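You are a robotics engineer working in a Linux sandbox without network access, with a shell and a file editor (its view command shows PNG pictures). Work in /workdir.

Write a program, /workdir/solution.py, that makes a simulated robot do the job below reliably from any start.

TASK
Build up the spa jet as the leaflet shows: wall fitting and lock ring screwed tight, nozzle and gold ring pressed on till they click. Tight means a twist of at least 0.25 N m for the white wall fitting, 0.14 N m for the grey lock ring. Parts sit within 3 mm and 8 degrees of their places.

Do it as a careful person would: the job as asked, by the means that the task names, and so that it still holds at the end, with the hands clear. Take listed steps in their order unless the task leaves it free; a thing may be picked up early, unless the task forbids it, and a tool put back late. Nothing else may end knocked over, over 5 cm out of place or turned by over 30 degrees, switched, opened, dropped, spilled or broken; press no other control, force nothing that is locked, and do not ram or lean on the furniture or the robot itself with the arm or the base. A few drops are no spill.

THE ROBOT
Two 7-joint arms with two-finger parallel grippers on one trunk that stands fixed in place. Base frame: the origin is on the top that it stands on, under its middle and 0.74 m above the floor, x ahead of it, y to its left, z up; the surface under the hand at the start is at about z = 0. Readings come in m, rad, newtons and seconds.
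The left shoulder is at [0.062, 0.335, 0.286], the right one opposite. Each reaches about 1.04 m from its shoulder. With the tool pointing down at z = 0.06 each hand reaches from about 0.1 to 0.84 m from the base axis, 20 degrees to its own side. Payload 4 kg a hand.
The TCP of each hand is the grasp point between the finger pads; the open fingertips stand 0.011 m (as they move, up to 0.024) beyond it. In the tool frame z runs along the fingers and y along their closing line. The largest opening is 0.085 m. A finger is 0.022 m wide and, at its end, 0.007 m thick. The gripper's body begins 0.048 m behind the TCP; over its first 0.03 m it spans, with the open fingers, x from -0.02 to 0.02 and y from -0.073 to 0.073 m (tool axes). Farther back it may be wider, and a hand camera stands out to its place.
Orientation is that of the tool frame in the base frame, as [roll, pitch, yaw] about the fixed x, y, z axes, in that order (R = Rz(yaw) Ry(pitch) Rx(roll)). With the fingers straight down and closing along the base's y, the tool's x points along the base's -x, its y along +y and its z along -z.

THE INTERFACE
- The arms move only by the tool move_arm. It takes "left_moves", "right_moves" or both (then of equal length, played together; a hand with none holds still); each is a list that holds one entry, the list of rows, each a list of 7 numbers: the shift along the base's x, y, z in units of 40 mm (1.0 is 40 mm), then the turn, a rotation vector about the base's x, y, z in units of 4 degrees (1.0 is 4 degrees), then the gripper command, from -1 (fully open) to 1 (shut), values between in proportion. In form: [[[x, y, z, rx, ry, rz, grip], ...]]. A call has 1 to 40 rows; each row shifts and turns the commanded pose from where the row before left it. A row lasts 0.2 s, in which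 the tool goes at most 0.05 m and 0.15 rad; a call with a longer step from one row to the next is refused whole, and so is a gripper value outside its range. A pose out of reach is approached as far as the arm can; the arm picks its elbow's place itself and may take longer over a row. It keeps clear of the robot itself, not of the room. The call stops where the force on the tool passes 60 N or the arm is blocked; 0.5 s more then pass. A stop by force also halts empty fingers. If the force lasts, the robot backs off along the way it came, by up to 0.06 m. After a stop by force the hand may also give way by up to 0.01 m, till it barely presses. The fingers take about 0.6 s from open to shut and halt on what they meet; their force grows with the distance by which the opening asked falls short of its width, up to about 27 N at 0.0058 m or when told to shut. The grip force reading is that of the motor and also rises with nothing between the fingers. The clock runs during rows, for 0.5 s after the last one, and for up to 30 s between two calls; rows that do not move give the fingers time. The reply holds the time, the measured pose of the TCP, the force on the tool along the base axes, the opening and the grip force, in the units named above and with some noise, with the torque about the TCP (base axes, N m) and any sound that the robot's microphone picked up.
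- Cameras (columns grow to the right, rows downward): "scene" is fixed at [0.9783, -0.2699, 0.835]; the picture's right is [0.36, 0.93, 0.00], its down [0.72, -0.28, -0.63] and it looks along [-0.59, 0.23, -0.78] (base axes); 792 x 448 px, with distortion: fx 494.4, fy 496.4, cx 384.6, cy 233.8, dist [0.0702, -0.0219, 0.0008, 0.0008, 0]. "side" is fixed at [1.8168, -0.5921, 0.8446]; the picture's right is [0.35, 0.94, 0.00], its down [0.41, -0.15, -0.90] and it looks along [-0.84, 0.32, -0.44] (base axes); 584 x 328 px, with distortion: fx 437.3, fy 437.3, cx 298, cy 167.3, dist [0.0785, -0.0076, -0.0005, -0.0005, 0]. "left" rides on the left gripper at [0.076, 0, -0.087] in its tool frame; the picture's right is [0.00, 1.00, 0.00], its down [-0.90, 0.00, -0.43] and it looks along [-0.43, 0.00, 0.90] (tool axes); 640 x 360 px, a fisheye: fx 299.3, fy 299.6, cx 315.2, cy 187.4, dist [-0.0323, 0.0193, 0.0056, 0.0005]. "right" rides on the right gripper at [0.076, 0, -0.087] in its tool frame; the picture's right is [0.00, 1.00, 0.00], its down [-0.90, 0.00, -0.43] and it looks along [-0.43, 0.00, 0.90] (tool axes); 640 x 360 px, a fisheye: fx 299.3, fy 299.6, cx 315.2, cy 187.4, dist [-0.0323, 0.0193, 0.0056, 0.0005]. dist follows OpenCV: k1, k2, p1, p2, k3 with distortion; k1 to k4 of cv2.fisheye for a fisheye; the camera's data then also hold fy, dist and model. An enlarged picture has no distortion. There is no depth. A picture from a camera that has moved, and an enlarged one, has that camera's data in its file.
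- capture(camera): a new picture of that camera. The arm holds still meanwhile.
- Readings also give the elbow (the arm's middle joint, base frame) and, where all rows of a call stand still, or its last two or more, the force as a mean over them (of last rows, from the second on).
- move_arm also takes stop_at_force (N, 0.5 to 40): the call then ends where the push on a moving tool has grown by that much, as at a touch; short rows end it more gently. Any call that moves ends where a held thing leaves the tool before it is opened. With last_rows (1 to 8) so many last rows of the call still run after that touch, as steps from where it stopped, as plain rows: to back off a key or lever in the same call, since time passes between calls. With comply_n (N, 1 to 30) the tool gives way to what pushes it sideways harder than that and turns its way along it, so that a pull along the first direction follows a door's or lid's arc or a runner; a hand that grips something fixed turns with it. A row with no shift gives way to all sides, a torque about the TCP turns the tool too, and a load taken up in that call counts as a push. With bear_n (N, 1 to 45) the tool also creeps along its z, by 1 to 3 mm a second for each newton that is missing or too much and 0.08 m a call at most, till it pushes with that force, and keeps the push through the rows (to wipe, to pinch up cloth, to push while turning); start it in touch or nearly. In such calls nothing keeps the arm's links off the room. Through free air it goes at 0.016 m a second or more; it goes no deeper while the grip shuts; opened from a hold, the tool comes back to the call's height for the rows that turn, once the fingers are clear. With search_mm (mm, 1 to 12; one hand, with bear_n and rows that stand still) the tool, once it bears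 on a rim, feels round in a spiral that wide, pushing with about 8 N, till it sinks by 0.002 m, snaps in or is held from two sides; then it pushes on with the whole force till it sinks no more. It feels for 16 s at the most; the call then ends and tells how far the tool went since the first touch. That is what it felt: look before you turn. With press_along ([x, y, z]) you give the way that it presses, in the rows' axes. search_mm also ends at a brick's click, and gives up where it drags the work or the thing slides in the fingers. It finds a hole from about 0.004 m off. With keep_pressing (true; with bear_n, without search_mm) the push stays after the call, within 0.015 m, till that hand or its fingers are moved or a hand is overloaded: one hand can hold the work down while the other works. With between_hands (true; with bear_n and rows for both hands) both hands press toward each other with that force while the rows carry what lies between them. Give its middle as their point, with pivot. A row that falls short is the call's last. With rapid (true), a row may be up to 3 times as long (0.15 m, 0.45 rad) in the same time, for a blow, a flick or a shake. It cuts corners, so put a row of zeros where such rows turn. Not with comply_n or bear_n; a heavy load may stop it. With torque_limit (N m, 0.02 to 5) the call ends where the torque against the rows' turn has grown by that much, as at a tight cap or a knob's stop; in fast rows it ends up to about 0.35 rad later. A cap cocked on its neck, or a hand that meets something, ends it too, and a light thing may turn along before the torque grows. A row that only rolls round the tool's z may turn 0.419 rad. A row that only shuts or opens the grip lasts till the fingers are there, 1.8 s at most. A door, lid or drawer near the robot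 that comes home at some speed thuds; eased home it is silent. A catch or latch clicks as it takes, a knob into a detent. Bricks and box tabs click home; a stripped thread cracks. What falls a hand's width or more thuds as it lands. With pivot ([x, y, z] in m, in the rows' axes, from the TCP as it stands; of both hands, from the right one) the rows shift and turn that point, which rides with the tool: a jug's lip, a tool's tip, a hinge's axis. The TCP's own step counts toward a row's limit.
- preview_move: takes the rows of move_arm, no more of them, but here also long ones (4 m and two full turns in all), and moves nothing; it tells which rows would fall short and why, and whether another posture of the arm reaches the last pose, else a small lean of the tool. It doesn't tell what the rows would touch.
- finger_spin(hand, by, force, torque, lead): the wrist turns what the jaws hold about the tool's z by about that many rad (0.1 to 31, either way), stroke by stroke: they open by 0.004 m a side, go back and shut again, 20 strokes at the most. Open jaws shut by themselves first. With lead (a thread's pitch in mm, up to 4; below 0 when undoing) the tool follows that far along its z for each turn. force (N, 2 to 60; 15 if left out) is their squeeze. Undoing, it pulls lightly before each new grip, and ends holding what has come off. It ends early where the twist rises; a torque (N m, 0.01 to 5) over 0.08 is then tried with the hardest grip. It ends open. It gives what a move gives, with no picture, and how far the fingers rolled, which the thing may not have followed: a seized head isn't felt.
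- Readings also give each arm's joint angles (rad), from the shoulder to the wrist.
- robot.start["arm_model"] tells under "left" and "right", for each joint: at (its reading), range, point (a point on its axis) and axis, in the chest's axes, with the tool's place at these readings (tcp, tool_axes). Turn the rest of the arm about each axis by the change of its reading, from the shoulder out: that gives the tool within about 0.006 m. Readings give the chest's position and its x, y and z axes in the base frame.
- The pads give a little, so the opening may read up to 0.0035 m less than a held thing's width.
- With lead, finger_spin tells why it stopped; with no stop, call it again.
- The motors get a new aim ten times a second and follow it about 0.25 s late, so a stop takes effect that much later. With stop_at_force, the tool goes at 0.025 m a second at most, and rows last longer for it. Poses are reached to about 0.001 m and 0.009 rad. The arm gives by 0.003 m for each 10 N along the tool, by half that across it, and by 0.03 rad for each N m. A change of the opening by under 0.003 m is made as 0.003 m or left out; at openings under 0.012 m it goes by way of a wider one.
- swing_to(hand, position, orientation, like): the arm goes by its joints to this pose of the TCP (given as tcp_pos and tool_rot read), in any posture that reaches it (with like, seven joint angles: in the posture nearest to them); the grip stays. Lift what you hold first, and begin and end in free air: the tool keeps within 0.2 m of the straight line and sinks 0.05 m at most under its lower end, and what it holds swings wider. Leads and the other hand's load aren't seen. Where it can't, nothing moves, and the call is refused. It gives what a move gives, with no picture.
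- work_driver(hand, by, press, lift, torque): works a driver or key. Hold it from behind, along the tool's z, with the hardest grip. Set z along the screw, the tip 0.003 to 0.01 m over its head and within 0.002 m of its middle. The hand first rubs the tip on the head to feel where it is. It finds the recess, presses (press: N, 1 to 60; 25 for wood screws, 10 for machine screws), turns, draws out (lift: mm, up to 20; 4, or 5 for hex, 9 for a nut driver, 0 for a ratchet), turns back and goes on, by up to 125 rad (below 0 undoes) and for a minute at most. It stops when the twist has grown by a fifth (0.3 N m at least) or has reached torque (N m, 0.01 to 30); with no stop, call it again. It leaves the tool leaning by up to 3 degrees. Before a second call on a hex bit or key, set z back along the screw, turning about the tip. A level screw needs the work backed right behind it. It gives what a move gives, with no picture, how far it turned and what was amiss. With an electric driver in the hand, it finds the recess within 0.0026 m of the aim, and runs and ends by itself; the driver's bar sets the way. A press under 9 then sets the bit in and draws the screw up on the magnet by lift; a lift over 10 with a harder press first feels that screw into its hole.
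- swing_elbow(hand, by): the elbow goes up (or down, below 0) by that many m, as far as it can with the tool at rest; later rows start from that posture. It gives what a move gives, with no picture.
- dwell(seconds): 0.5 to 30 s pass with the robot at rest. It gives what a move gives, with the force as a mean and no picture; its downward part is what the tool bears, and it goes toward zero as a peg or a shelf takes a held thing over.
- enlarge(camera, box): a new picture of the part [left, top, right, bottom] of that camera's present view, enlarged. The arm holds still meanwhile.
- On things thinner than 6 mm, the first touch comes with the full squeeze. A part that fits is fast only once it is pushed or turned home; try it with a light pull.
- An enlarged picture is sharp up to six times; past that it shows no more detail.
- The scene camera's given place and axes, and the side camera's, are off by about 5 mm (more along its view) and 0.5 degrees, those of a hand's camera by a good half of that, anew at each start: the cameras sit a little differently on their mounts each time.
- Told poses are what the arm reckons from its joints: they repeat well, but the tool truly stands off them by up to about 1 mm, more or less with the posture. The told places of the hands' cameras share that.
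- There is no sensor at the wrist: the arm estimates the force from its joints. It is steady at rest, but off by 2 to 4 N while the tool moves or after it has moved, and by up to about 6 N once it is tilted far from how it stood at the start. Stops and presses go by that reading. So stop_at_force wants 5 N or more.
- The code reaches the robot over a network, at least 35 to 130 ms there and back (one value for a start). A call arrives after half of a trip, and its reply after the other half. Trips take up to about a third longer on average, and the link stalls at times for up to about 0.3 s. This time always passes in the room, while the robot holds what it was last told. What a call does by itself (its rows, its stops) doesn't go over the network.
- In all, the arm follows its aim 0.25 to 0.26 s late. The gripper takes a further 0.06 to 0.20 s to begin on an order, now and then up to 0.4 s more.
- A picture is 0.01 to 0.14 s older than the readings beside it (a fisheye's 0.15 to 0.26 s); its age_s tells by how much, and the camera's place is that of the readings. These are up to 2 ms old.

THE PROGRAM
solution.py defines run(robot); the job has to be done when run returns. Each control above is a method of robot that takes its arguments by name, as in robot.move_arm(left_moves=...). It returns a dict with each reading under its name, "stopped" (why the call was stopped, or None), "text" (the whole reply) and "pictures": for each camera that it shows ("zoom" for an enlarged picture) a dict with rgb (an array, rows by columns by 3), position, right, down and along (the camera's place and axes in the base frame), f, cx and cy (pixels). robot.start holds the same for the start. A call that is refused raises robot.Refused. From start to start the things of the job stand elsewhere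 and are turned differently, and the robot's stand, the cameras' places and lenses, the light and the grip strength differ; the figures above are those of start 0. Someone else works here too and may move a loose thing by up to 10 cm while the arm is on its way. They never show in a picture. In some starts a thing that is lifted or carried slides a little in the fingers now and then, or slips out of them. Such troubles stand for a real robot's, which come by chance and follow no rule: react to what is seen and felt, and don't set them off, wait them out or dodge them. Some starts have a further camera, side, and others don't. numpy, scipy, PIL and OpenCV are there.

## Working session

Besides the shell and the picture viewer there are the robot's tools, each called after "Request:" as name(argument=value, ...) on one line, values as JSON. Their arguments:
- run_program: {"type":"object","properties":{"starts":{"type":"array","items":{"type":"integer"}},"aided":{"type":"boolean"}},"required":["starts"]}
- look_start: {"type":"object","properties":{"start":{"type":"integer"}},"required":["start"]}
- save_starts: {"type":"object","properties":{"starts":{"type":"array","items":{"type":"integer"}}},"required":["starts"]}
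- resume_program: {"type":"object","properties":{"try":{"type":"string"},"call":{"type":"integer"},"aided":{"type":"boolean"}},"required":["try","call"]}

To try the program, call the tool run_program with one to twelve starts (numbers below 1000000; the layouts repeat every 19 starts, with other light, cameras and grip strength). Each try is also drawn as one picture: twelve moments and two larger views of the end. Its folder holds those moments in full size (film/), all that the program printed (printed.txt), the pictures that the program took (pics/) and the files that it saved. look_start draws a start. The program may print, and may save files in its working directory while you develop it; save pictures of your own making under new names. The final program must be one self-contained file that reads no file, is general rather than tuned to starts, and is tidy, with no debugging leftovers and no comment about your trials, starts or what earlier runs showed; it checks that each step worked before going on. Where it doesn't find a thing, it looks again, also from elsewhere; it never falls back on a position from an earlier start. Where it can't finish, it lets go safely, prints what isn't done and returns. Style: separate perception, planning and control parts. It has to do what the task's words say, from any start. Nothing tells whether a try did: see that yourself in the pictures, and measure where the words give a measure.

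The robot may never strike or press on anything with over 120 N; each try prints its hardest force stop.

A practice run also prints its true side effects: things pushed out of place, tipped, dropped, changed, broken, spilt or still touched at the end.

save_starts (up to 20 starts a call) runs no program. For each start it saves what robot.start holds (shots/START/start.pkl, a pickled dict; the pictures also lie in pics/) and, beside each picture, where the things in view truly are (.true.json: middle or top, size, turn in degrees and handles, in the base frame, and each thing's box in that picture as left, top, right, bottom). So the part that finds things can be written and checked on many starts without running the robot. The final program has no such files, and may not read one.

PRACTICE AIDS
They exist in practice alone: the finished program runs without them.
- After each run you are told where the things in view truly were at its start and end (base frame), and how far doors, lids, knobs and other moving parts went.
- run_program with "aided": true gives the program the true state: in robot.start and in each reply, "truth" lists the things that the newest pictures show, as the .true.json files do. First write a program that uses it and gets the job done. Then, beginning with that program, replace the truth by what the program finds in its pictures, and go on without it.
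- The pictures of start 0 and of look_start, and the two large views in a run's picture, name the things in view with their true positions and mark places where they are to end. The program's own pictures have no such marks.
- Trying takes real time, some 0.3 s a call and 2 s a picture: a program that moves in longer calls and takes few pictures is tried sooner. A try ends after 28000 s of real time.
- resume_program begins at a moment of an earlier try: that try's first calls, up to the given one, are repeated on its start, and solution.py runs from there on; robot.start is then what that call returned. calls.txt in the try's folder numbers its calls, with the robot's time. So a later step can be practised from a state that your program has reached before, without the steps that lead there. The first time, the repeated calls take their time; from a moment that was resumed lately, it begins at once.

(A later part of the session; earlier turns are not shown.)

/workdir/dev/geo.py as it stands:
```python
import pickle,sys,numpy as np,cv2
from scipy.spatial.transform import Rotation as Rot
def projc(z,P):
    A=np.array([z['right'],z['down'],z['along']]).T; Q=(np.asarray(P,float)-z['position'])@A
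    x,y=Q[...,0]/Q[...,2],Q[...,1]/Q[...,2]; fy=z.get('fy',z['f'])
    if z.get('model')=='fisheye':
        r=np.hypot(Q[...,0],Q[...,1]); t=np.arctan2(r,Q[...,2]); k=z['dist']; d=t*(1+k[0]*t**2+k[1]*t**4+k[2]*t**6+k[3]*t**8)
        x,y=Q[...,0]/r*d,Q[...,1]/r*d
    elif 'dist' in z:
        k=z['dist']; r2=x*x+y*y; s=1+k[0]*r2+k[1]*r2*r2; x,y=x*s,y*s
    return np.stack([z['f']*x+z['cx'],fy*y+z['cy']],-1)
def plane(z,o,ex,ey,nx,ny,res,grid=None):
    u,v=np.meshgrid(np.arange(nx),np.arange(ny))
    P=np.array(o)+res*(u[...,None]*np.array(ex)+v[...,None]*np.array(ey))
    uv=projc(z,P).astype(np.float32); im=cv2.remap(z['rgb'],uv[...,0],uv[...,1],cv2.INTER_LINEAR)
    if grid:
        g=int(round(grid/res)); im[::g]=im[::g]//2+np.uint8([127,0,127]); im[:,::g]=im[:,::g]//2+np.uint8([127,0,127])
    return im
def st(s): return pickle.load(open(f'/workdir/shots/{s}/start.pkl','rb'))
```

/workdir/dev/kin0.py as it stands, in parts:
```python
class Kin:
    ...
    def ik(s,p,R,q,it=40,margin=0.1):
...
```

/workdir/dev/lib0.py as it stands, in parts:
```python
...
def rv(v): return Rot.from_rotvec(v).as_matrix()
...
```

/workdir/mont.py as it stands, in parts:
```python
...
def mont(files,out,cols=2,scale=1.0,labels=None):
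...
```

```bash
cd /workdir; ls -d runs/*; stat -c '%y %n' runs/00[78]*/{solution.py,calls.txt}; cut -c1-170 runs/007*/printed.txt
```

```text
runs/002_start0
runs/003_start0
runs/004_start0
runs/006_start0
runs/007_start0
runs/007_start2
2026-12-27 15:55:51.606641828 +0000 runs/007_start0/solution.py
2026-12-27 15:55:52.386420367 +0000 runs/007_start2/solution.py
1970-01-01 00:00:00.000000000 +0000 runs/007_start0/calls.txt
1970-01-01 00:00:00.000000000 +0000 runs/007_start2/calls.txt
left up [0.36 0.1  0.4 ] [0.358, 0.176, -0.361, 1.375, 0.061, 1.597, 2.429] [0.1291, 0.31, 0.7] None
left a [0.42 0.   0.35] [0.518, 0.456, -0.379, 1.164, 0.162, 1.55, 2.278] [0.222, 0.2451, 0.6652] None
left b [ 0.42 -0.    0.2 ] [0.52, 0.548, -0.347, 1.511, 0.197, 1.115, 2.234] [0.2519, 0.2269, 0.646] None
left yaw [0.42 0.   0.2 ] [0.75, 0.518, 0.028, 1.52, -0.023, 1.107, 0.92] [0.2159, 0.191, 0.6509] None
left yaw2 [ 0.42 -0.    0.2 ] [0.99, 0.532, 0.394, 1.531, -0.218, 1.126, -0.408] [0.1832, 0.153, 0.6469] None
left yaw0 [0.42 0.   0.2 ] [0.525, 0.546, -0.339, 1.513, 0.197, 1.115, 2.232] [0.251, 0.226, 0.6459] None
left c [ 0.2  -0.15  0.2 ] [1.051, 0.583, -0.394, 1.464, 0.241, 1.147, 1.651] [0.1789, 0.134, 0.639] None
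left b [ 0.42 -0.    0.2 ] [0.525, 0.546, -0.344, 1.513, 0.201, 1.115, 2.227] [0.2512, 0.226, 0.646] None
swing dq 0.06 dt 1.8 real 0.5 qerr [-0.01  0.   -0.02 -0.    0.01  0.   -0.01] perr [-0.0001  0.     -0.0005] fkerr [ 0.0006 -0.0003  0.0002] None
left sw [ 0.42 -0.    0.2 ] [0.478, 0.56, -0.421, 1.511, 0.248, 1.122, 2.189] [0.259, 0.234, 0.644] None
left still [ 0.42 -0.    0.2 ] [0.478, 0.559, -0.421, 1.511, 0.248, 1.122, 2.189] [0.259, 0.234, 0.644] None
left updown [ 0.42 -0.    0.2 ] [0.473, 0.562, -0.433, 1.51, 0.255, 1.126, 2.182] [0.26, 0.2339, 0.6431] None
left updown [ 0.42 -0.    0.2 ] [0.466, 0.564, -0.443, 1.508, 0.26, 1.129, 2.176] [0.262, 0.235, 0.6432] None
left updown [ 0.42 -0.    0.2 ] [0.473, 0.562, -0.428, 1.511, 0.251, 1.124, 2.185] [0.2599, 0.2341, 0.6431] None
left slow [0.42 0.   0.25] [0.463, 0.513, -0.449, 1.417, 0.229, 1.262, 2.208] [0.2451, 0.2441, 0.6541] None
every row is in reach 0.08826017379760742
every row is in reach
right up [ 0.35 -0.33  0.4 ] [-1.381, 0.377, -1.871, 1.593, 0.36, 1.658, 2.663] [0.0751, -0.4789, 0.6789] None
right a [ 0.42 -0.    0.35] [0.209, 0.625, -1.08, 1.145, 0.545, 1.655, 1.993] [0.2979, -0.288, 0.63] None
right b [0.42 0.   0.2 ] [0.173, 0.742, -1.028, 1.501, 0.651, 1.269, 1.861] [0.3381, -0.29, 0.6001] None
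right yaw [0.42 0.   0.2 ] [0.347, 0.604, -0.637, 1.51, 0.374, 1.15, 0.592] [0.2841, -0.2561, 0.6351] None
right yaw2 [0.42 0.   0.2 ] [0.564, 0.541, -0.272, 1.506, 0.148, 1.121, -0.721] [0.245, -0.2199, 0.6471] None
right yaw0 [0.42 0.   0.2 ] [0.175, 0.742, -1.023, 1.501, 0.648, 1.267, 1.868] [0.3371, -0.2889, 0.6] None
right c [0.2  0.15 0.2 ] [0.759, 0.749, -0.972, 1.452, 0.628, 1.274, 1.351] [0.2711, -0.141, 0.598] None
right b [ 0.42 -0.    0.2 ] [0.176, 0.74, -1.014, 1.494, 0.641, 1.269, 1.876] [0.337, -0.289, 0.6001] None
swing dq 0.02 dt 1.0 real 0.3 qerr [ 0.  0.  0. -0. -0.  0.  0.] perr [-0.0002  0.0002 -0.0001] fkerr [-0.0002 -0.0005 -0.0005] None
right sw [ 0.42 -0.    0.2 ] [0.187, 0.73, -0.988, 1.494, 0.623, 1.26, 1.89] [0.333, -0.2869, 0.6031] None
right still [ 0.42 -0.    0.2 ] [0.187, 0.73, -0.99, 1.494, 0.625, 1.26, 1.89] [0.333, -0.2869, 0.6031] None
right updown [0.42 0.   0.2 ] [0.194, 0.728, -0.981, 1.496, 0.62, 1.255, 1.89] [0.3319, -0.285, 0.6041] None
right updown [0.42 0.   0.2 ] [0.195, 0.723, -0.974, 1.497, 0.614, 1.251, 1.894] [0.331, -0.285, 0.605] None
right updown [0.42 0.   0.2 ] [0.195, 0.721, -0.969, 1.497, 0.611, 1.248, 1.899] [0.3299, -0.2851, 0.6048] None
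right slow [ 0.42 -0.    0.25] [0.19, 0.668, -0.998, 1.403, 0.56, 1.37, 1.944] [0.3129, -0.29, 0.6189] None
every row is in reach 0.08523106575012207
every row is in reach
left up [0.41 0.21 0.4 ] [-0.515, 0.307, -1.185, 1.388, 0.286, 1.628, 2.506] [0.161, 0.3979, 0.689] None
left a [ 0.42 -0.    0.35] [0.239, 0.595, -0.998, 1.154, 0.494, 1.632, 2.025] [0.2869, 0.2829, 0.6371] None
left b [0.42 0.   0.2 ] [0.204, 0.71, -0.949, 1.499, 0.597, 1.243, 1.908] [0.326, 0.2829, 0.6081] None
left yaw [0.42 0.   0.2 ] [0.396, 0.588, -0.559, 1.503, 0.33, 1.15, 0.621] [0.2749, 0.247, 0.6379] None
left yaw2 [0.42 0.   0.2 ] [0.63, 0.525, -0.176, 1.524, 0.103, 1.101, -0.688] [0.2329, 0.2113, 0.6499] None
left yaw0 [0.42 0.   0.2 ] [0.208, 0.705, -0.941, 1.499, 0.593, 1.237, 1.913] [0.3252, 0.283, 0.6101] None
left c [ 0.2  -0.15  0.2 ] [0.799, 0.71, -0.883, 1.456, 0.569, 1.246, 1.391] [0.254, 0.1419, 0.6081] None
left b [0.42 0.   0.2 ] [0.204, 0.707, -0.941, 1.503, 0.592, 1.234, 1.909] [0.3248, 0.2831, 0.6091] None
swing dq 0.05 dt 1.0 real 0.3 qerr [ 0.    0.   -0.    0.    0.01 -0.   -0.01] perr [-0.0004 -0.0003 -0.0001] fkerr [-0.     -0.0004 -0.0001] None
left sw [0.42 0.   0.2 ] [0.229, 0.686, -0.892, 1.506, 0.56, 1.216, 1.934] [0.3172, 0.2779, 0.6149] None
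left still [0.42 0.   0.2 ] [0.229, 0.686, -0.892, 1.506, 0.56, 1.216, 1.932] [0.318, 0.2779, 0.615] None
left updown [0.42 0.   0.2 ] [0.232, 0.686, -0.887, 1.503, 0.559, 1.218, 1.936] [0.3181, 0.2769, 0.6141] None
left updown [ 0.42 -0.    0.2 ] [0.234, 0.684, -0.885, 1.501, 0.555, 1.22, 1.939] [0.3169, 0.277, 0.6151] None
left updown [ 0.42 -0.    0.2 ] [0.236, 0.681, -0.881, 1.503, 0.552, 1.218, 1.939] [0.3161, 0.2759, 0.6161] None
left slow [0.42 0.   0.25] [0.227, 0.63, -0.911, 1.41, 0.504, 1.34, 1.983] [0.299, 0.2831, 0.6289] None
every row is in reach 0.07244873046875
every row is in reach
right up [ 0.35 -0.33  0.4 ] [-1.283, 0.48, -1.93, 1.59, 0.452, 1.714, 2.522] [0.0998, -0.5151, 0.6621] None
right a [ 0.42 -0.    0.35] [0.192, 0.644, -1.14, 1.148, 0.579, 1.669, 1.965] [0.3048, -0.2921, 0.6261] None
right b [0.42 0.   0.2 ] [0.154, 0.77, -1.08, 1.501, 0.693, 1.29, 1.831] [0.347, -0.2951, 0.5921] None
right yaw [0.42 0.   0.2 ] [0.318, 0.627, -0.705, 1.503, 0.422, 1.171, 0.541] [0.2929, -0.2609, 0.6288] None
right yaw2 [0.42 0.   0.2 ] [0.541, 0.539, -0.312, 1.513, 0.175, 1.114, -0.74] [0.247, -0.224, 0.648] None
right yaw0 [ 0.42 -0.    0.2 ] [0.152, 0.761, -1.073, 1.504, 0.688, 1.283, 1.833] [0.344, -0.2951, 0.594] None
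right c [0.2  0.15 0.2 ] [0.749, 0.763, -1.007, 1.454, 0.66, 1.288, 1.318] [0.276, -0.1411, 0.594] None
right b [ 0.42 -0.    0.2 ] [0.148, 0.764, -1.08, 1.503, 0.688, 1.286, 1.831] [0.3449, -0.2959, 0.593] None
swing dq 0.09 dt 1.1 real 0.3 qerr [ 0.01 -0.01  0.01  0.   -0.   -0.   -0.  ] perr [-0.0001  0.0002  0.    ] fkerr [-0.0002  0.0003  0.0004] None
right sw [ 0.42 -0.    0.2 ] [0.187, 0.719, -0.983, 1.504, 0.62, 1.248, 1.883] [0.33, -0.2871, 0.6059] None
right still [ 0.42 -0.    0.2 ] [0.185, 0.719, -0.984, 1.504, 0.62, 1.248, 1.881] [0.33, -0.288, 0.606] None
right updown [0.42 0.   0.2 ] [0.188, 0.723, -0.977, 1.503, 0.613, 1.244, 1.888] [0.3311, -0.287, 0.605] None
right updown [ 0.42 -0.    0.2 ] [0.188, 0.719, -0.972, 1.503, 0.609, 1.241, 1.894] [0.33, -0.2871, 0.6062] None
right updown [0.42 0.   0.2 ] [0.194, 0.716, -0.965, 1.501, 0.604, 1.241, 1.895] [0.3291, -0.286, 0.607] None
right slow [0.42 0.   0.25] [0.187, 0.665, -0.997, 1.407, 0.553, 1.363, 1.943] [0.3122, -0.2909, 0.62] None
every row is in reach 0.08032464981079102
every row is in reach
```

```bash
cd /workdir; cat dev/lib0.py dev/kin0.py > dev/l0.py; python3 - <<'EOF'
import sys; sys.path[:0]=['/workdir/dev']
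from l0 import *; from geo import st
log=pickle.load(open('runs/007_start0/log.pkl','rb')); S=st(0)
for a,b in zip(log,log[1:]):
    if a[0]!=b[0] or b[1] in('sw','still','updown'): continue
    K=Kin(S,a[0]); q=np.array(a[4]); w=Rot.from_matrix(b[3]@a[3].T).as_rotvec()
    for t in np.linspace(0,1,12)[1:]:
        q,_=K.ik(a[2]+t*(b[2]-a[2]),rv(w*t)@a[3],q,it=3,margin=0)
    print(a[0],b[1],np.round(q[0]-b[4],2))
EOF
python3 - <<'EOF'
import sys; sys.path[:0]=['/workdir','/workdir/dev']
from geo import *; from mont import mont
import json
ims=[]
def tr(s): return {t['name']:t for t in json.load(open(f'/workdir/shots/{s}/pics/000_scene.true.json'))['things']}
for s,c,side in ((10,'scene',1),(6,'scene',1),(11,'scene',1),(8,'scene',-1)):
    t=tr(s)['spa jet leaflet']; a=np.radians(t['yaw']); ex=np.array([np.cos(a),np.sin(a),0]); ey=np.array([-np.sin(a),np.cos(a),0])
    o=np.array([*t['centre'][:2],0.3])+side*0.21*ex-0.15*ey
    ims.append(plane(st(s)['pictures'][c],o,ey,[0,0,-1],300,320,0.001,0.05))
mont(ims,'v/a.png',4,1)
EOF
```

```text
left a [ 0.01 -0.    0.01  0.   -0.   -0.    0.  ]
left b [-0.01  0.   -0.01  0.    0.01  0.   -0.  ]
left yaw [-0.    0.   -0.01  0.    0.   -0.   -0.  ]
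left yaw2 [ 0.  0.  0.  0. -0. -0. -0.]
left yaw0 [-0.  0. -0.  0.  0. -0. -0.]
left c [ 0.02 -0.01  0.03  0.   -0.02 -0.    0.01]
left b [-0.02  0.   -0.03  0.    0.02  0.   -0.01]
left slow [ 0.   -0.    0.01 -0.   -0.   -0.    0.  ]
right a [-0.  0. -0.  0.  0.  0. -0.]
right b [ 0.   -0.    0.01  0.   -0.01 -0.01  0.  ]
right yaw [-0.01  0.   -0.02 -0.    0.01  0.   -0.01]
right yaw2 [ 0.01 -0.    0.01  0.   -0.01 -0.    0.01]
right yaw0 [-0.  0. -0. -0.  0.  0.  0.]
right c [ 0.   -0.    0.01  0.   -0.01 -0.    0.01]
right b [-0.01  0.01 -0.02 -0.    0.01  0.01 -0.01]
right slow [-0.    0.   -0.01  0.    0.   -0.   -0.  ]
```

View /workdir/v/a.png

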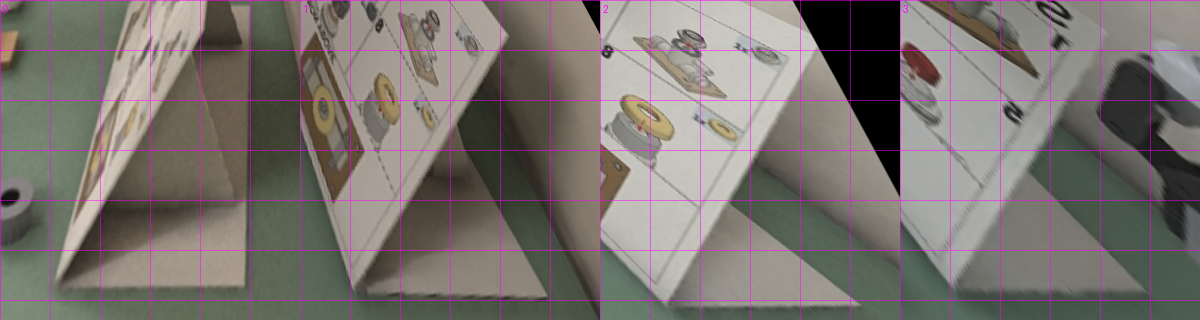

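```bash
mkdir -p /workdir/src; cd /workdir; cat > src/a_base.py <<'EOF'
"""Builds up the spa jet: nozzle, gasket, wall fitting, ball seat, eyeball, lock ring, gold ring.

The file has five parts: the models of things and tool, perception, planning, control, and the job.
Lengths are in metres and angles in radians, in the robot's base frame unless a name says otherwise.
A tool pose is (x, y, z, yaw, lean): the jaws' closing line is always level, yaw is the heading of
the hand's camera, and lean tips the fingers from straight down toward that heading.
"""
import math
from dataclasses import dataclass, field

import cv2
import numpy as np
from scipy.optimize import least_squares
from scipy.spatial.transform import Rotation

MM = 0.001
DEG = math.pi / 180
UP = np.array([0.0, 0.0, 1.0])
HANDS = ("left", "right")

FULL_OPENING = 0.085
PAD_HALF_WIDTH = 0.011
CAMERA_IN_TOOL = np.array([0.076, 0.0, -0.087])
CAMERA_TILT = 25.5 * DEG


class Trouble(Exception):
    """A step did not work out."""


def unit(vector):
    return np.asarray(vector, float) / np.linalg.norm(vector)


def heading(angle):
    return np.array([math.cos(angle), math.sin(angle), 0.0])


def wrap(angle):
    return (angle + math.pi) % (2 * math.pi) - math.pi


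def turn(rotation_vector):
    return Rotation.from_rotvec(rotation_vector).as_matrix()


def tool_axes(yaw, lean):
    """The tool's x, y and z as the columns of a matrix (or of many, for arrays of angles)."""
    cy, sy, cl, sl = np.broadcast_arrays(np.cos(yaw), np.sin(yaw), np.cos(lean), np.sin(lean))
    x = np.stack([-cy * cl, -sy * cl, -sl], -1)
    y = np.stack([-sy, cy, 0 * cy], -1)
    z = np.stack([cy * sl, sy * sl, -cl], -1)
    return np.stack([x, y, z], -1)


def pose_at(point, yaw, lean, in_tool=(0, 0, 0)):
    """The tool pose that puts a point of the tool frame at a point of the base frame."""
    return np.array([*(np.asarray(point) - tool_axes(yaw, lean) @ in_tool), yaw, lean])


def shifted(pose, shift):
    return np.array([*(pose[:3] + shift), *pose[3:]])


def backed_off(pose, distance):
    return shifted(pose, -distance * tool_axes(*pose[3:])[:, 2])


def fingertip_reach(opening):
    """How far the fingertips stand beyond the TCP: they swing forward as the jaws close."""
    return math.sqrt(0.057 ** 2 - (opening / 2 - 0.0052) ** 2) - 0.0326
EOF
cat > src/d_planning.py <<'EOF'


# ======================================================================================
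# Planning
# ======================================================================================

class Chain:
    """Kinematics of one arm, for many postures at once."""

    def __init__(self, start, hand):
        model = start["arm_model"][hand]
        origin, chest = np.array(start["chest position"]), np.array(start["chest axes"]).T
        self.zero = np.array(model["at"])
        self.low, self.high = np.array(model["range"]).T
        self.points = np.array(model["point"]) @ chest.T + origin
        self.axes = np.array([unit(chest @ axis) for axis in model["axis"]])
        self.tcp = chest @ model["tcp"] + origin
        self.tool = Rotation.from_matrix(chest @ np.array(model["tool_axes"]).T).as_matrix()
        self.cross = np.array([np.cross(np.eye(3), axis) for axis in self.axes])

    def forward(self, postures):
        """TCP, tool axes, joint points and joint axes."""
        angles = np.atleast_2d(postures) - self.zero
        rotation, offset = np.tile(np.eye(3), (len(angles), 1, 1)), np.zeros((len(angles), 3))
        points, axes = [], []
        for point, axis, cross, angle in zip(self.points, self.axes, self.cross, angles.T[:, :, None, None]):
            points.append(rotation @ point + offset)
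            axes.append(rotation @ axis)
            rotation = rotation @ (np.eye(3) + np.sin(angle) * cross + (1 - np.cos(angle)) * (cross @ cross))
            offset = points[-1] - rotation @ point
        return rotation @ self.tcp + offset, rotation @ self.tool, np.stack(points, 1), np.stack(axes, 1)

    def follow(self, postures, poses, rounds=3):
        """The postures that reach the poses with the least joint motion, and by how much they miss."""
        wanted = tool_axes(poses[:, 3], poses[:, 4])
        for remaining in range(rounds, -1, -1):
            tcp, tool, points, axes = self.forward(postures)
            error = np.hstack([poses[:, :3] - tcp, 0.15 * np.cross(tool, wanted, axis=1).sum(2)])
            if not remaining:
                return postures, np.linalg.norm(error, axis=1)
            jacobian = np.concatenate([np.cross(axes, tcp[:, None] - points), 0.3 * axes], 2)
            normal = jacobian.transpose(0, 2, 1) @ jacobian + 2e-4 * np.eye(6)
            postures = postures + np.clip((jacobian @ np.linalg.solve(normal, error[..., None]))[..., 0], -0.4, 0.4)

    def limit_margin(self, postures):
        return np.minimum(postures - self.low, self.high - postures).min(-1)

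    def link_balls(self, postures):
        """Balls (x, y, z, radius) that cover the arm from its shoulder to its wrist."""
        points = self.forward(postures)[2]
        share = np.linspace(0, 1, 7)[1:, None]
        upper = points[:, 1:2] + share * (points[:, 3:4] - points[:, 1:2])
        fore = points[:, 3:4] + share * (points[:, 5:6] - points[:, 3:4])
        centres = np.concatenate([upper, fore], 1)
        return np.concatenate([centres, np.full((*centres.shape[:2], 1), 0.062)], 2)

    def column_balls(self):
        x, y = self.points[0, :2]
        return np.array([[x, y, z, 0.055] for z in np.arange(0.0, 0.2, 0.03)]
                        + [[x, y, z, 0.066] for z in (0.22, 0.26, 0.3)])


def hand_balls(opening):
    """Balls that cover fingers, gripper, cameras and wrist, in the tool frame."""
    tip, half = fingertip_reach(opening), opening / 2
    balls = [[0.082, 0, -0.097, 0.024], [0.055, 0, -0.112, 0.014], [-0.048, 0, -0.095, 0.024],
             [-0.048, 0, -0.12, 0.024], [0, 0, -0.09, 0.028], [0, 0, -0.122, 0.042]]
    balls += [[0, 0, z, 0.048] for z in (-0.16, -0.2, -0.24, -0.28)]
    for side in (-1, 1):
        for x in (-0.0075, 0.0075):
            balls += [[x, side * (half + 0.0035), tip - back, 0.0035] for back in (0.0035, 0.012, 0.022, 0.032)]
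        balls += [[0, side * (half + 0.006), tip - back, 0.008] for back in (0.014, 0.026)]
        balls += [[0, side * (half + 0.012), tip - 0.048, 0.016], [0, side * 0.02, -0.068, 0.021],
                  [0, side * (0.04 + 0.4 * half), tip - 0.07, 0.018], [0, side * 0.05, -0.085, 0.02],
                  [0.058, side * 0.025, -0.15, 0.026]]
    return np.array(balls)


def carried(balls, poses):
    """Balls of the tool frame as they stand in the base frame at each of the poses."""
    centres = poses[:, None, :3] + balls[:, :3] @ tool_axes(poses[:, 3], poses[:, 4]).transpose(0, 2, 1)
    return np.concatenate([centres, np.broadcast_to(balls[:, 3:], (*centres.shape[:2], 1))], 2)


MAST_BALLS = np.array([[-0.18 * share, 0, 0.1 + 0.65 * share, 0.028] for share in np.linspace(0, 1, 20)]
                      + [[0, 0, z, 0.05] for z in (0.01, 0.04, 0.07)]
                      + [[x, 0, 0.1, 0.034] for x in (-0.07, -0.035, 0.02, 0.05)] + [[-0.15, 0, 0.85, 0.1]])


def gap_to_balls(balls, others):
    flat = balls.reshape(-1, 4)
    squares = (flat[:, :3] ** 2).sum(1)[:, None] + (others[:, :3] ** 2).sum(1) - 2 * flat[:, :3] @ others[:, :3].T
    gaps = (np.sqrt(np.maximum(squares, 0)) - others[:, 3]).min(1) - flat[:, 3]
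    return gaps.reshape(balls.shape[:-1])


@dataclass
class Route:
    """Tool poses to pass in straight lines, the postures there, and what speaks against the route."""
    poses: np.ndarray
    postures: np.ndarray
    cost: float
    choice: int


class Planner:
    """Chooses, among the ways to do a step, the one that keeps best clear of limits and obstacles."""

    def __init__(self, start, scene):
        self.chains = {hand: Chain(start, hand) for hand in HANDS}
        self.scene = scene

    def robot_balls(self, hand, posture, opening=FULL_OPENING):
        chain = self.chains[hand]
        tcp, tool = (value[0] for value in chain.forward(posture)[:2])
        in_tool = hand_balls(opening)
        gripper = np.column_stack([tcp + in_tool[:, :3] @ tool.T, in_tool[:, 3]])
        return np.vstack([chain.column_balls(), chain.link_balls(posture)[0], gripper[in_tool[:, 3] > 0.007]])

    def hand_room(self, poses, balls, ignore):
        """Room that the hand has to spare among the things on the table, at each pose."""
        placed = carried(balls, poses)
        above_table = (placed[..., 2] - placed[..., 3] - np.where(balls[:, 3] > 0.01, 0.004, 0)).min(1)
        return np.where(above_table < 0, above_table, self.scene.room(placed, ignore).min(1))

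    def robot_room(self, hand, postures, poses, balls, other):
        """Room to spare between the arm and the rest of the robot, the wall and the leaflet."""
        chain = self.chains[hand]
        links, gripper = chain.link_balls(postures), carried(balls[balls[:, 3] > 0.007], poses)
        fixed = np.vstack([MAST_BALLS, other])
        own = np.minimum(gap_to_balls(gripper, chain.column_balls()).min(1),
                         gap_to_balls(links[:, 8:], chain.column_balls()).min(1))
        upper_arm = np.linalg.norm(gripper[:, :, None, :3] - links[:, None, :3, :3], axis=3) - gripper[:, :, None, 3]
        robot = np.minimum.reduce([own, upper_arm.min((1, 2)) - 0.06, gap_to_balls(links, fixed).min(1),
                                   gap_to_balls(gripper, fixed).min(1)])
        return np.minimum(robot - 0.008, self.scene.room_to_walls(links).min(1))

    def trace(self, hand, posture, routes, balls, other, ignore=()):
        """Follows routes (route, corner, pose) as the arm would. Gives postures at the corners and costs."""
        chain = self.chains[hand]
        alive = np.arange(len(routes))
        postures = np.tile(posture, (len(routes), routes.shape[1], 1))
        costs = np.zeros(len(routes))
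        current = postures[:, 0].copy()
        excuse = min(0.0, self.hand_room(routes[:1, 0], balls, ignore)[0],
                     self.robot_room(hand, current[:1], routes[:1, 0], balls, other)[0]) - 0.001
        slack = min(0.08, chain.limit_margin(posture) - 0.02)
        for corner in range(1, routes.shape[1]):
            legs = routes[:, corner] - routes[:, corner - 1]
            steps = math.ceil(np.abs(legs[alive] / [0.025, 0.025, 0.025, 0.2, 0.12]).max(initial=0.01))
            worst = np.zeros(len(routes))
            for share in np.linspace(0, 1, steps + 1)[1:]:
                if not len(alive):
                    break
                poses = routes[alive, corner - 1] + share * legs[alive]
                reached, miss = chain.follow(current[alive], poses)
                margin = chain.limit_margin(reached)
                near_things = self.hand_room(poses, balls, ignore)
                near_robot = self.robot_room(hand, reached, poses, balls, other)
                jump = np.abs(reached - current[alive]).max(1)
                fine = (miss < 0.002) & (margin > slack) & (reached[:, 3] > 0.16) & (jump < 0.7) \
                    & (np.minimum(near_things, near_robot) > excuse)
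                strain = (3 * np.maximum(0, 0.35 - margin) + np.maximum(0, 0.5 - reached[:, 3])
                          + np.maximum(0, 0.35 - np.abs(reached[:, 5]))
                          + 60 * np.maximum(0, 0.015 - near_things) + 20 * np.maximum(0, 0.05 - near_robot))
                worst[alive] = np.maximum(worst[alive], strain)
                current[alive] = reached
                alive = alive[fine]
            postures[:, corner] = current
            costs += worst / 2 + 0.6 * np.linalg.norm(legs[:, :3], axis=1) + 0.06 * np.abs(legs[:, 3:]).sum(1)
        costs[np.setdiff1d(np.arange(len(routes)), alive)] = np.inf
        return postures, costs

    def routes(self, hand, posture, pose, goals, balls, other, ignore=(), penalties=0.0):
        """Routes from a pose to each of the goals (a goal is a run of poses), the cheapest first.

        A route rises, crosses and turns at one height, then comes down on the goal's first pose.
        """
        goals = np.array(goals, float)
        penalties = np.broadcast_to(penalties, len(goals))
        clear = self.hand_room(goals.reshape(-1, 5), balls, ignore).reshape(goals.shape[:2]).min(1) > 0
        joint_7, found = posture[6], []
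        sense = -np.sign(self.chains[hand].forward(posture)[3][0, 6] @ tool_axes(*pose[3:])[:, 2])
        for rise, inward in ((0, 0), (0.07, 0), (0.16, 0), (0.07, 0.5), (0.2, 0.5), (0.3, 0), (0.1, 1)):
            options, choices = [], []
            for choice in np.flatnonzero(clear):
                goal = goals[choice].copy()
                goal[:, 3] += pose[3] + wrap(goal[0, 3] - pose[3]) - goal[0, 3]
                for lap in (0, -2 * math.pi, 2 * math.pi):
                    if abs(joint_7 + sense * (goal[0, 3] + lap - pose[3])) < 4.4:
                        options.append(self.corners(hand, pose, goal + [0, 0, 0, lap, 0], rise, inward))
                        choices.append(choice)
            if not options:
                break
            postures, costs = self.trace(hand, posture, np.array(options), balls, other, ignore)
            found += [Route(*entry, cost + penalties[choice], choice)
                      for *entry, cost, choice in zip(options, postures, costs, choices) if np.isfinite(cost)]
            if found and min(route.cost for route in found) < penalties[clear].min() + 1.2 + 3 * rise + inward:
                break
        return sorted(found, key=lambda route: route.cost)

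    def corners(self, hand, pose, goal, rise, inward):
        """A route's corners; with inward, its middle is drawn toward the arm's most comfortable place."""
        if pose[2] > 0.5 or goal[0, 2] > 0.5:
            heights = [max(pose[2], 0.2 + rise), max(goal[0, 2], 0.2 + rise)]
        else:
            heights = 2 * [max(pose[2], goal[0, 2], min(pose[2], goal[0, 2]) + rise)]
        leave, arrive = pose.copy(), goal[0].copy()
        leave[2], arrive[2] = heights
        middle = (leave + arrive) / 2
        shoulder = self.chains[hand].points[1]
        comfortable = [shoulder[0] + 0.33, 0.3 * shoulder[1], max(0.25, min(heights)), middle[3], 0]
        middle += inward * (comfortable - middle)
        return np.vstack([pose, leave, middle, arrive, goal])
EOF
```

```text
(no output)
```

```bash
cd /workdir; cat > src/b_models.py <<'EOF'


# ======================================================================================
# Models of the things
# ======================================================================================

@dataclass
class Thing:
    """Where a part is: the middle of its foot, and the direction from its foot to its top."""
    name: str
    foot: np.ndarray
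    axis: np.ndarray = field(default_factory=UP.copy)

    def at(self, height):
        return self.foot + height * self.axis


SIZES = {"nozzle": (0.0087, 0.034), "gasket": (0.029, 0.005), "fitting": (0.0285, 0.035), "seat": (0.016, 0.018),
         "eyeball": (0.0125, 0.042), "lock": (0.025, 0.0295), "gold": (0.029, 0.018)}


def gap_to_box(balls, place, half_length, half_width, height):
    x, y, yaw = place
    dx, dy = balls[..., 0] - x, balls[..., 1] - y
    sides = np.stack([np.abs(dx * math.cos(yaw) + dy * math.sin(yaw)) - half_length,
                      np.abs(dy * math.cos(yaw) - dx * math.sin(yaw)) - half_width, balls[..., 2] - height])
    return np.linalg.norm(np.maximum(sides, 0), axis=0) + np.minimum(sides.max(0), 0) - balls[..., 3]


def gap_to_cylinder(balls, centre, radius, height):
    sides = np.stack([np.hypot(balls[..., 0] - centre[0], balls[..., 1] - centre[1]) - radius, balls[..., 2] - height])
    return np.linalg.norm(np.maximum(sides, 0), axis=0) + np.minimum(sides.max(0), 0) - balls[..., 3]


class Scene:
    """What is known of the table. Places are (x, y, yaw); the leaflet's yaw points to its back."""

    def __init__(self):
        self.body = self.block = self.rest = self.leaflet = self.wall = None
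        self.stack_top = 0.087
        self.things = {}

    def room_to_walls(self, balls):
        room = np.full(balls.shape[:-1], 1.0)
        if self.wall is not None:
            room = (self.wall[:2] - balls[..., :2]) @ heading(self.wall[2])[:2] - balls[..., 3] - 0.015
        if self.leaflet is not None:
            offset = balls[..., :2] - self.leaflet[:2]
            back, along = offset @ heading(self.leaflet[2])[:2], offset @ heading(self.leaflet[2] + math.pi / 2)[:2]
            z = balls[..., 2]
            section = np.maximum.reduce([0.495 * z - 0.869 * (back + 0.096), back - 0.096, z - 0.265])
            sides = np.stack([section, np.abs(along) - 0.21])
            wedge = np.linalg.norm(np.maximum(sides, 0), axis=0) + np.minimum(sides.max(0), 0)
            room = np.minimum(room, wedge - balls[..., 3] - 0.012)
        return room

    def room(self, balls, ignore=()):
        """Room that each ball has to spare beside the safety margins; below 0 it is too close."""
        gaps = [self.room_to_walls(balls)]
        if self.body is not None:
            gaps += [gap_to_box(balls, self.body, 0.09, 0.05, 0.014) - 0.003,
                     gap_to_box(balls, self.body, 0.075, 0.042, 0.06) - 0.004]
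            if "stack" not in ignore:
                gaps.append(gap_to_cylinder(balls, self.body, 0.03, self.stack_top) - 0.006)
        if self.block is not None and "block" not in ignore:
            gaps.append(gap_to_box(balls, self.block, 0.07, 0.03, 0.015) - 0.003)
        if self.rest is not None and "gasket" not in ignore:
            gaps.append(gap_to_box(balls, self.rest, 0.04, 0.018, 0.008) - 0.004)
        for name, thing in self.things.items():
            if name not in ignore:
                radius, height = SIZES[name]
                middle, lying = thing.at(height / 2), math.sqrt(max(0.0, 1 - thing.axis[2] ** 2))
                top = middle[2] + height / 2 * abs(thing.axis[2]) + radius * lying
                gaps.append(gap_to_cylinder(balls, middle, math.hypot(radius, lying * height / 2), top) - 0.004)
        return np.minimum.reduce(gaps)
EOF
cat > src/e_control.py <<'EOF'


# ======================================================================================
# Control
# ======================================================================================

class Arm:
    """Moves one arm through tool poses and keeps its newest readings."""

    def __init__(self, robot, hand, readings):
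        self.robot, self.hand, self.readings = robot, hand, readings
        self.grip = -1.0

    def read(self, name):
        return np.array(self.readings[f"{self.hand}_{name}"])

    @property
    def position(self):
        return self.read("tcp_pos")

    @property
    def axes(self):
        return Rotation.from_euler("xyz", self.read("tool_rot")).as_matrix()

    @property
    def pose(self):
        axes = self.axes
        yaw = math.atan2(-axes[0, 1], axes[1, 1])
        return np.array([*self.position, yaw, math.atan2(axes[:, 2] @ heading(yaw), -axes[2, 2])])

    @property
    def posture(self):
        return self.read("joint angles")

    @property
    def opening(self):
        return float(self.read("gripper_width"))

    def call(self, control, **arguments):
        reply = getattr(self.robot, control)(**arguments)
        self.readings.update({key: value for key, value in reply.items() if key.startswith(HANDS)})
        return reply

    def send(self, rows, **options):
        return self.call("move_arm", **{f"{self.hand}_moves": [np.array(rows, float).tolist()]}, **options)

    def still_rows(self, count):
        return count * [[0, 0, 0, 0, 0, 0, self.grip]]

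    def rows_through(self, poses, speed):
        """Rows that lead from where the tool is through the poses, at a speed in m/s."""
        rows, position, axes, last = [], self.position, self.axes, self.pose
        poses = np.array(poses, float)
        poses[:, 3] += last[3] + wrap(poses[0, 3] - last[3]) - poses[0, 3]
        for pose in poses:
            leg = pose - last
            count = math.ceil(max(np.linalg.norm(leg[:3]) / (0.2 * speed), math.hypot(*leg[3:]) / 0.135))
            if np.abs(leg).max() < 1e-4 and rows:
                continue
            for share in np.linspace(0, 1, max(count, 1) + 1)[1:]:
                step = last + share * leg
                step_axes = tool_axes(*step[3:])
                rotation = Rotation.from_matrix(step_axes @ axes.T).as_rotvec()
                rows.append([*((step[:3] - position) / 0.04), *(rotation / (4 * DEG)), self.grip])
                position, axes = step[:3], step_axes
            last = pose
        return rows

    def move(self, *poses, speed=0.2, settle=0, **options):
        """Goes through the poses; gives the last reply."""
        rows = self.rows_through(poses, speed) + self.still_rows(settle)
        for first in range(0, len(rows), 40):
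            reply = self.send(rows[first:first + 40], **options)
            if reply["stopped"]:
                break
        return reply

    def set_opening(self, opening, rows=2):
        self.grip = float(np.clip(1 - 2 * opening / FULL_OPENING, -1, 1))
        return self.send(self.still_rows(rows))

    def enlarge(self, box):
        return self.robot.enlarge(camera=self.hand, box=[int(round(edge)) for edge in box])["pictures"]["zoom"]
EOF
cat > dev/aid.py <<'EOF'

import pickle,time,json
NAMES={'black gasket':'gasket','red ball seat':'seat','silver eyeball':'eyeball','blue nozzle':'nozzle','white wall fitting':'fitting','grey lock ring':'lock','gold face ring':'gold'}
def thing_from(t):
    n=NAMES[t['name']]; c=np.array(t['centre']); y=t['yaw']*DEG; tl=t['tilt']*DEG
    ax=np.array([math.cos(y)*math.sin(tl),math.sin(y)*math.sin(tl),math.cos(tl)])
    return Thing(n,c-ax*SIZES[n][1]/2,ax)
def scene_from(truth):
    T={t['name']:t for t in truth}; s=Scene()
    b=T['jet parts block']; a=b['yaw']*DEG
    s.block=np.array([*b['centre'][:2],a+math.pi/2]); s.body=np.array([*(np.array(b['centre'])+0.19*heading(a))[:2],a])
    l=T['spa jet leaflet']; s.leaflet=np.array([*l['centre'][:2],l['yaw']*DEG+math.pi/2])
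    s.wall=np.array([*(s.body[:2]+0.466*heading(a+math.pi/2)[:2]),a+math.pi/2])
    g=T.get('gasket rest',T['black gasket']); s.rest=np.array([*g['centre'][:2],g['yaw']*DEG])
    s.things={NAMES[n]:thing_from(t) for n,t in T.items() if n in NAMES}
    return s
LOG=None
def log(*a):
    global LOG
    if LOG is None: LOG=open('log.txt','w')
    print(*a,file=LOG,flush=True)
def show(tag,arm,r,name=None):
    h=arm.hand
    t=[(x['centre'],x['tilt'],x['yaw']) for x in r.get('truth',[]) if NAMES.get(x['name'])==name and name]
    extra={k:v for k,v in r.items() if not k.startswith(('left_','right_','chest')) and k not in('text','truth','pictures','time_s','stopped','arm_model') and 'joints allow' not in k}
    log(tag,'t',r.get('time_s'),'p',np.round(arm.position*1e3,1).tolist(),'tip',round((arm.position[2]-fingertip_reach(arm.opening))*1e3,1),'F',r.get(h+'_contact_force'),'Tz',r.get(h+'_torque',[0]*3)[2],'w',arm.opening,'g',r.get(h+'_gripper_force'),r['stopped'] or '',extra or '',t or '')
PARK={'left':np.array([0.42,0.30,0.78,0,65*DEG]),'right':np.array([0.42,-0.30,0.78,0,65*DEG])}
YAWS=np.arange(24)*15*DEG
class Rig:
    def __init__(s,robot,scene):
        s.robot=robot; s.scene=scene; rd=dict(robot.start); s.arms={h:Arm(robot,h,rd) for h in HANDS}; s.pl=Planner(robot.start,scene)
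    def other(s,h): o=HANDS[1-HANDS.index(h)]; return s.pl.robot_balls(o,s.arms[o].posture)
    def plan(s,h,goals,opening=0.085,ignore=(),pen=0.,held=None):
        a=s.arms[h]; b=hand_balls(opening)
        if held is not None: b=np.vstack([b,held])
        r=s.pl.routes(h,a.posture,a.pose,goals,b,s.other(h),ignore,pen)
        if not r: raise Trouble('no route')
        return r[0]
    def go(s,h,goals,**k):
        r=s.plan(h,goals,**k); rep=s.arms[h].move(*r.poses[:5],settle=1)
        if rep['stopped']: raise Trouble(rep['stopped'])
        return r.poses[4:]
    def park(s,h): s.go(h,[[PARK[h]]])
EOF
cat > build.sh <<'EOF'
#!/bin/bash
cd /workdir; cat src/[a-z]_*.py "$@" > solution.py; python3 -m py_compile solution.py
EOF
chmod +x build.sh
cat > dev/e5.py <<'EOF'
def run(robot):
    sc=scene_from(robot.start['truth']); rig=Rig(robot,sc); rig.park('left'); h='right'; A=rig.arms[h]
    out={}
    # fingertip reach
    for w in (0.085,0.06,0.035,0.012,0.0):
        A.set_opening(w,3); w=A.opening
        P=rig.go(h,[[pose_at([0.6,-0.16,0.012],-2.0,0,[0,0,fingertip_reach(w)])]],opening=w)
        r=A.move(shifted(P[0],[0,0,-0.02]),speed=0.005,stop_at_force=5); show('touch',A,r)
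        r=A.send(A.still_rows(2)); show('  hold',A,r)
        r=A.send([[0,0,0.005/0.04,0,0,0,A.grip]]+A.still_rows(2)); show('  up5',A,r)
    # nozzle
    n=sc.things['nozzle']; A.set_opening(0.03); ya=math.atan2(n.axis[1],n.axis[0])
    P=rig.go(h,[[pose_at(n.at(0.017),y,0,[0,0,0.075])] for y in (ya,ya+math.pi)],opening=0.03)
    z=A.enlarge([255,127,375,247]); out['noz']=z
    pickle.dump(out,open('views.pkl','wb'))
EOF
./build.sh dev/aid.py dev/e5.py
```

```text
(no output)
```

Request:
run_program(starts=[0], aided=true)

```text
start 0: the program ran to its end; ended at 60 s after 29 calls; force stops 0; side effects: none; picture: runs/008_start0/film.png
truly, at the start (base frame, m): black gasket middle [0.157, -0.121, 0.011], turned 10.0 degrees; red ball seat middle [0.501, -0.16, 0.009], turned -139.0 degrees; silver eyeball middle [0.382, -0.119, 0.021], turned 43.0 degrees; blue nozzle middle [0.396, 0.126, 0.009], turned -115.0 degrees; white wall fitting middle [0.156, 0.074, 0.018], turned -98.0 degrees; grey lock ring middle [0.631, 0.025, 0.015], turned 102.0 degrees; gold face ring middle [0.726, -0.006, 0.009], turned 83.0 degrees; spa jet leaflet middle [0.498, 0.283, 0.133], turned 6.0 degrees; jet parts block middle [0.26, -0.016, 0.008], turned 0.0 degrees
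truly, at the end (base frame, m): black gasket middle [0.157, -0.121, 0.011], turned 10.0 degrees; red ball seat middle [0.501, -0.16, 0.009], turned -139.0 degrees; silver eyeball middle [0.382, -0.119, 0.021], turned 43.0 degrees; blue nozzle middle [0.396, 0.126, 0.009], turned -115.0 degrees; white wall fitting middle [0.156, 0.074, 0.018], turned -98.0 degrees; grey lock ring middle [0.631, 0.025, 0.015], turned 102.0 degrees; gold face ring middle [0.726, -0.006, 0.009], turned 83.0 degrees; spa jet leaflet middle [0.498, 0.283, 0.133], turned 6.0 degrees; jet parts block middle [0.26, -0.016, 0.008], turned 0.0 degrees; gasket rest middle [0.157, -0.121, 0.004], turned 10.0 degrees
```

```bash
cd /workdir; cat runs/008*/log.txt | cut -c1-260
```

```text
touch t 14.7 p [600.3, -161.1, 10.5] tip 0.1 F [-0.4, -0.7, 1.5] Tz 0.15 w 0.0852 g 0.8 stopped in row 15 (right hand): the force on the tool changed by as much as was asked; the commanded pose now lies on the row's line, as far along as the tool got {'stopped
  hold t 15.7 p [600.4, -161.0, 10.5] tip 0.1 F [-0.4, -0.7, 1.5] Tz 0.16 w 0.0852 g 0.4   
  up5 t 17.0 p [600.4, -160.3, 15.3] tip 4.9 F [-0.7, -1.2, -0.8] Tz 0.09 w 0.0852 g 0.0   
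touch t 23.4 p [599.7, -160.6, 18.7] tip -0.0 F [-1.1, -0.5, 1.5] Tz 0.03 w 0.06 g 0.1 stopped in row 14 (right hand): the force on the tool changed by as much as was asked; the commanded pose now lies on the row's line, as far along as the tool got {'stopped 
  hold t 24.4 p [599.8, -160.6, 18.7] tip -0.0 F [-0.9, -0.5, 1.2] Tz 0.03 w 0.06 g 0.0   
  up5 t 25.7 p [599.4, -160.7, 23.3] tip 4.7 F [-0.1, 0.1, -0.7] Tz 0.11 w 0.0605 g 0.0   
touch t 32.6 p [600.3, -159.7, 23.0] tip -0.0 F [1.2, -2.0, 1.3] Tz 0.11 w 0.0353 g 0.1 stopped in row 15 (right hand): the force on the tool changed by as much as was asked; the commanded pose now lies on the row's line, as far along as the tool got {'stopped
  hold t 33.7 p [600.3, -159.6, 23.0] tip -0.0 F [1.3, -2.2, 1.2] Tz 0.1 w 0.0353 g 0.0   
  up5 t 34.9 p [599.9, -159.5, 28.1] tip 5.1 F [0.4, -1.7, -0.8] Tz -0.02 w 0.0353 g 0.1   
touch t 42.0 p [600.1, -160.4, 24.2] tip -0.2 F [-0.3, -1.3, 2.0] Tz 0.19 w 0.012 g 0.1 stopped in row 15 (right hand): the force on the tool changed by as much as was asked; the commanded pose now lies on the row's line, as far along as the tool got {'stopped
  hold t 43.0 p [600.1, -160.4, 24.2] tip -0.2 F [-0.2, -1.2, 1.7] Tz 0.19 w 0.012 g 0.0   
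  up5 t 44.2 p [599.7, -160.2, 29.1] tip 4.7 F [0.5, -0.8, 0.3] Tz 0.08 w 0.0125 g 0.0   
touch t 51.2 p [600.2, -160.4, 23.9] tip -0.3 F [-0.7, -0.6, 1.8] Tz 0.14 w 0.0 g 20.5 stopped in row 16 (right hand): the force on the tool changed by as much as was asked; the commanded pose now lies on the row's line, as far along as the tool got {'stopped 
  hold t 52.2 p [600.3, -160.3, 23.9] tip -0.3 F [-0.7, -0.4, 1.3] Tz 0.15 w 0.0 g 20.1   
  up5 t 53.4 p [600.2, -160.2, 28.9] tip 4.7 F [-0.4, -0.6, 0.3] Tz -0.07 w 0.0 g 20.4   
```

```bash
cd /workdir; cat >> dev/aid.py <<'EOF'
SHOTS=[]
def tpix(p):
    q=np.asarray(p)-CAMERA_IN_TOOL; a=np.array([-0.431,0,0.902]); d=np.array([-0.902,0,-0.431])
    v=np.array([q[1],q@d]); t=math.atan2(np.linalg.norm(v),q@a); return np.array([315.2,187.4])+299.3*t*v/max(1e-9,np.linalg.norm(v))
def snap(A,tag,point,rad=0.04):
    q=A.axes.T@(np.asarray(point)-A.position); c=tpix(q); hw=max(45,299*rad/np.linalg.norm(q-CAMERA_IN_TOOL))
    box=[int(max(0,c[0]-hw)),int(max(0,c[1]-hw)),int(min(640,c[0]+hw)),int(min(360,c[1]+hw))]
    r=A.robot.enlarge(camera=A.hand,box=box)
    SHOTS.append(dict(tag=tag,pic=r['pictures']['zoom'],p=A.position,R=A.axes,w=A.opening,truth=r.get('truth'),hand=A.hand)); pickle.dump(SHOTS,open('shots.pkl','wb'))
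    return r
def tr(r,name): return thing_from([t for t in r['truth'] if NAMES.get(t['name'])==name][0])
def exact(A,pose,tol=0.0003):
    for i in range(3):
        A.move(pose,speed=0.05,settle=1)
        if np.linalg.norm(A.position-pose[:3])<tol: break
    log('   exact',i,np.round((A.position-pose[:3])*1e3,1),np.round(wrap(A.pose[3:]-pose[3:])/DEG,2),round(A.axes[2,1]/DEG,2))
def tips(point,yaw,lean,w): return pose_at(point,yaw,lean,[0,0,fingertip_reach(w)])
EOF
cat > dev/e6.py <<'EOF'
BODY=np.array([0.45,-0.0164,0])
def run(robot):
    sc=scene_from(robot.start['truth']); rig=Rig(robot,sc); rig.park('left'); h='right'; A=rig.arms[h]
    n=sc.things['nozzle']; A.set_opening(0.032); ya=math.atan2(n.axis[1],n.axis[0])
    # vertical pick and lay down in the open
    G=[tips(n.at(0.014)*[1,1,0]+0.002*UP,y,0,0.017) for y in (ya,ya+math.pi)]
    P=rig.go(h,[[backed_off(g,0.05),g] for g in G],opening=0.032,ignore=['nozzle']); snap(A,'lying',n.at(0.017))
    A.move(P[1],speed=0.1); exact(A,P[1]); r=A.set_opening(0,1); show('grip',A,r,'nozzle'); snap(A,'lying grip',n.at(0.017))
    A.move(shifted(P[1],0.05*UP)); del sc.things['nozzle']
    g=P[1].copy(); g[:2]=[0.6,-0.17]; g[3]+=(math.pi-ya)
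    P=rig.go(h,[[shifted(g,0.03*UP),g]],opening=0.017); A.move(shifted(P[1],0.003*UP),speed=0.1); r=A.move(shifted(P[1],-0.003*UP),speed=0.01,stop_at_force=5); show('down',A,r,'nozzle')
    r=A.set_opening(0.032,1); r=A.move(shifted(P[1],0.05*UP),settle=1); r=snap(A,'laid',[0.6,-0.17,0.009]); n=tr(r,'nozzle'); log(n); ya=math.atan2(n.axis[1],n.axis[0])
    al=45*DEG; t=n.axis*math.cos(al)-UP*math.sin(al); corner=n.at(0.030)*[1,1,0]+0.0015*UP
    G=[tips(corner-0.011*t,ya,-al,0.012),tips(corner-0.011*t,ya+math.pi,al,0.012)]
    P=rig.go(h,[[backed_off(g,0.05),g] for g in G],opening=0.032); snap(A,'lying lean',n.at(0.017)); log(P)
    A.move(P[1],speed=0.1); exact(A,P[1]); r=A.set_opening(0,1); show('grip',A,r,'nozzle'); snap(A,'lean grip',n.at(0.017))
    foot=A.axes.T@(n.foot-A.position); lean=P[1][4]-np.sign(P[1][4])*math.pi/2
    A.move(shifted(P[1],0.06*UP))
    G=[pose_at([0.6,-0.17,0],y,lean,foot) for y in YAWS]
    P=rig.go(h,[[shifted(g,0.03*UP),g] for g in G],opening=0.012); log(P); r=snap(A,'lean held',A.position+A.axes@foot); show('held',A,r,'nozzle')
    A.move(shifted(P[1],0.003*UP),speed=0.1); r=A.move(shifted(P[1],-0.003*UP),speed=0.01,stop_at_force=5); show('down',A,r,'nozzle'); log(P[1])
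    r=A.set_opening(0.032,1); show('open',A,r,'nozzle'); r=A.move(backed_off(A.pose,0.05),settle=1); r=snap(A,'stood',[0.6,-0.17,0.02]); show('stood',A,r,'nozzle'); n=tr(r,'nozzle')
    G=[tips(n.at(0.025),y,0,0.012) for y in YAWS]
    P=rig.go(h,[[backed_off(g,0.05),g] for g in G],opening=0.032); snap(A,'standing',n.at(0.03))
    A.move(P[1],speed=0.1); exact(A,P[1]); r=A.set_opening(0,1); show('grip',A,r,'nozzle'); snap(A,'standing grip',n.at(0.03))
    foot=np.array([0,0,A.position[2]]); A.move(shifted(P[1],0.12*UP))
    G=[pose_at(BODY+0.1*UP,y,0,foot) for y in YAWS]
    P=rig.go(h,[[g] for g in G],opening=0.012); snap(A,'nozzle held',BODY+0.11*UP)
    g=shifted(P[0],-0.031*UP); A.move(g,speed=0.05); exact(A,g)
    r=A.move(shifted(g,-0.018*UP),speed=0.008,stop_at_force=6); show('touch',A,r,'nozzle'); log('foot',A.position[2]-foot[2])
    for f in (12,20,28):
        r=A.send(A.still_rows(8),bear_n=f); show(f'bear{f}',A,r,'nozzle'); log('foot',A.position[2]-foot[2])
    snap(A,'pressed',BODY+0.087*UP)
    r=A.set_opening(0.02,1); show('open',A,r,'nozzle'); A.move(shifted(A.pose,0.06*UP),settle=1); r=snap(A,'nozzle in',BODY+0.087*UP); show('end',A,r,'nozzle')
EOF
./build.sh dev/aid.py dev/e6.py
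```

```text
(no output)
```

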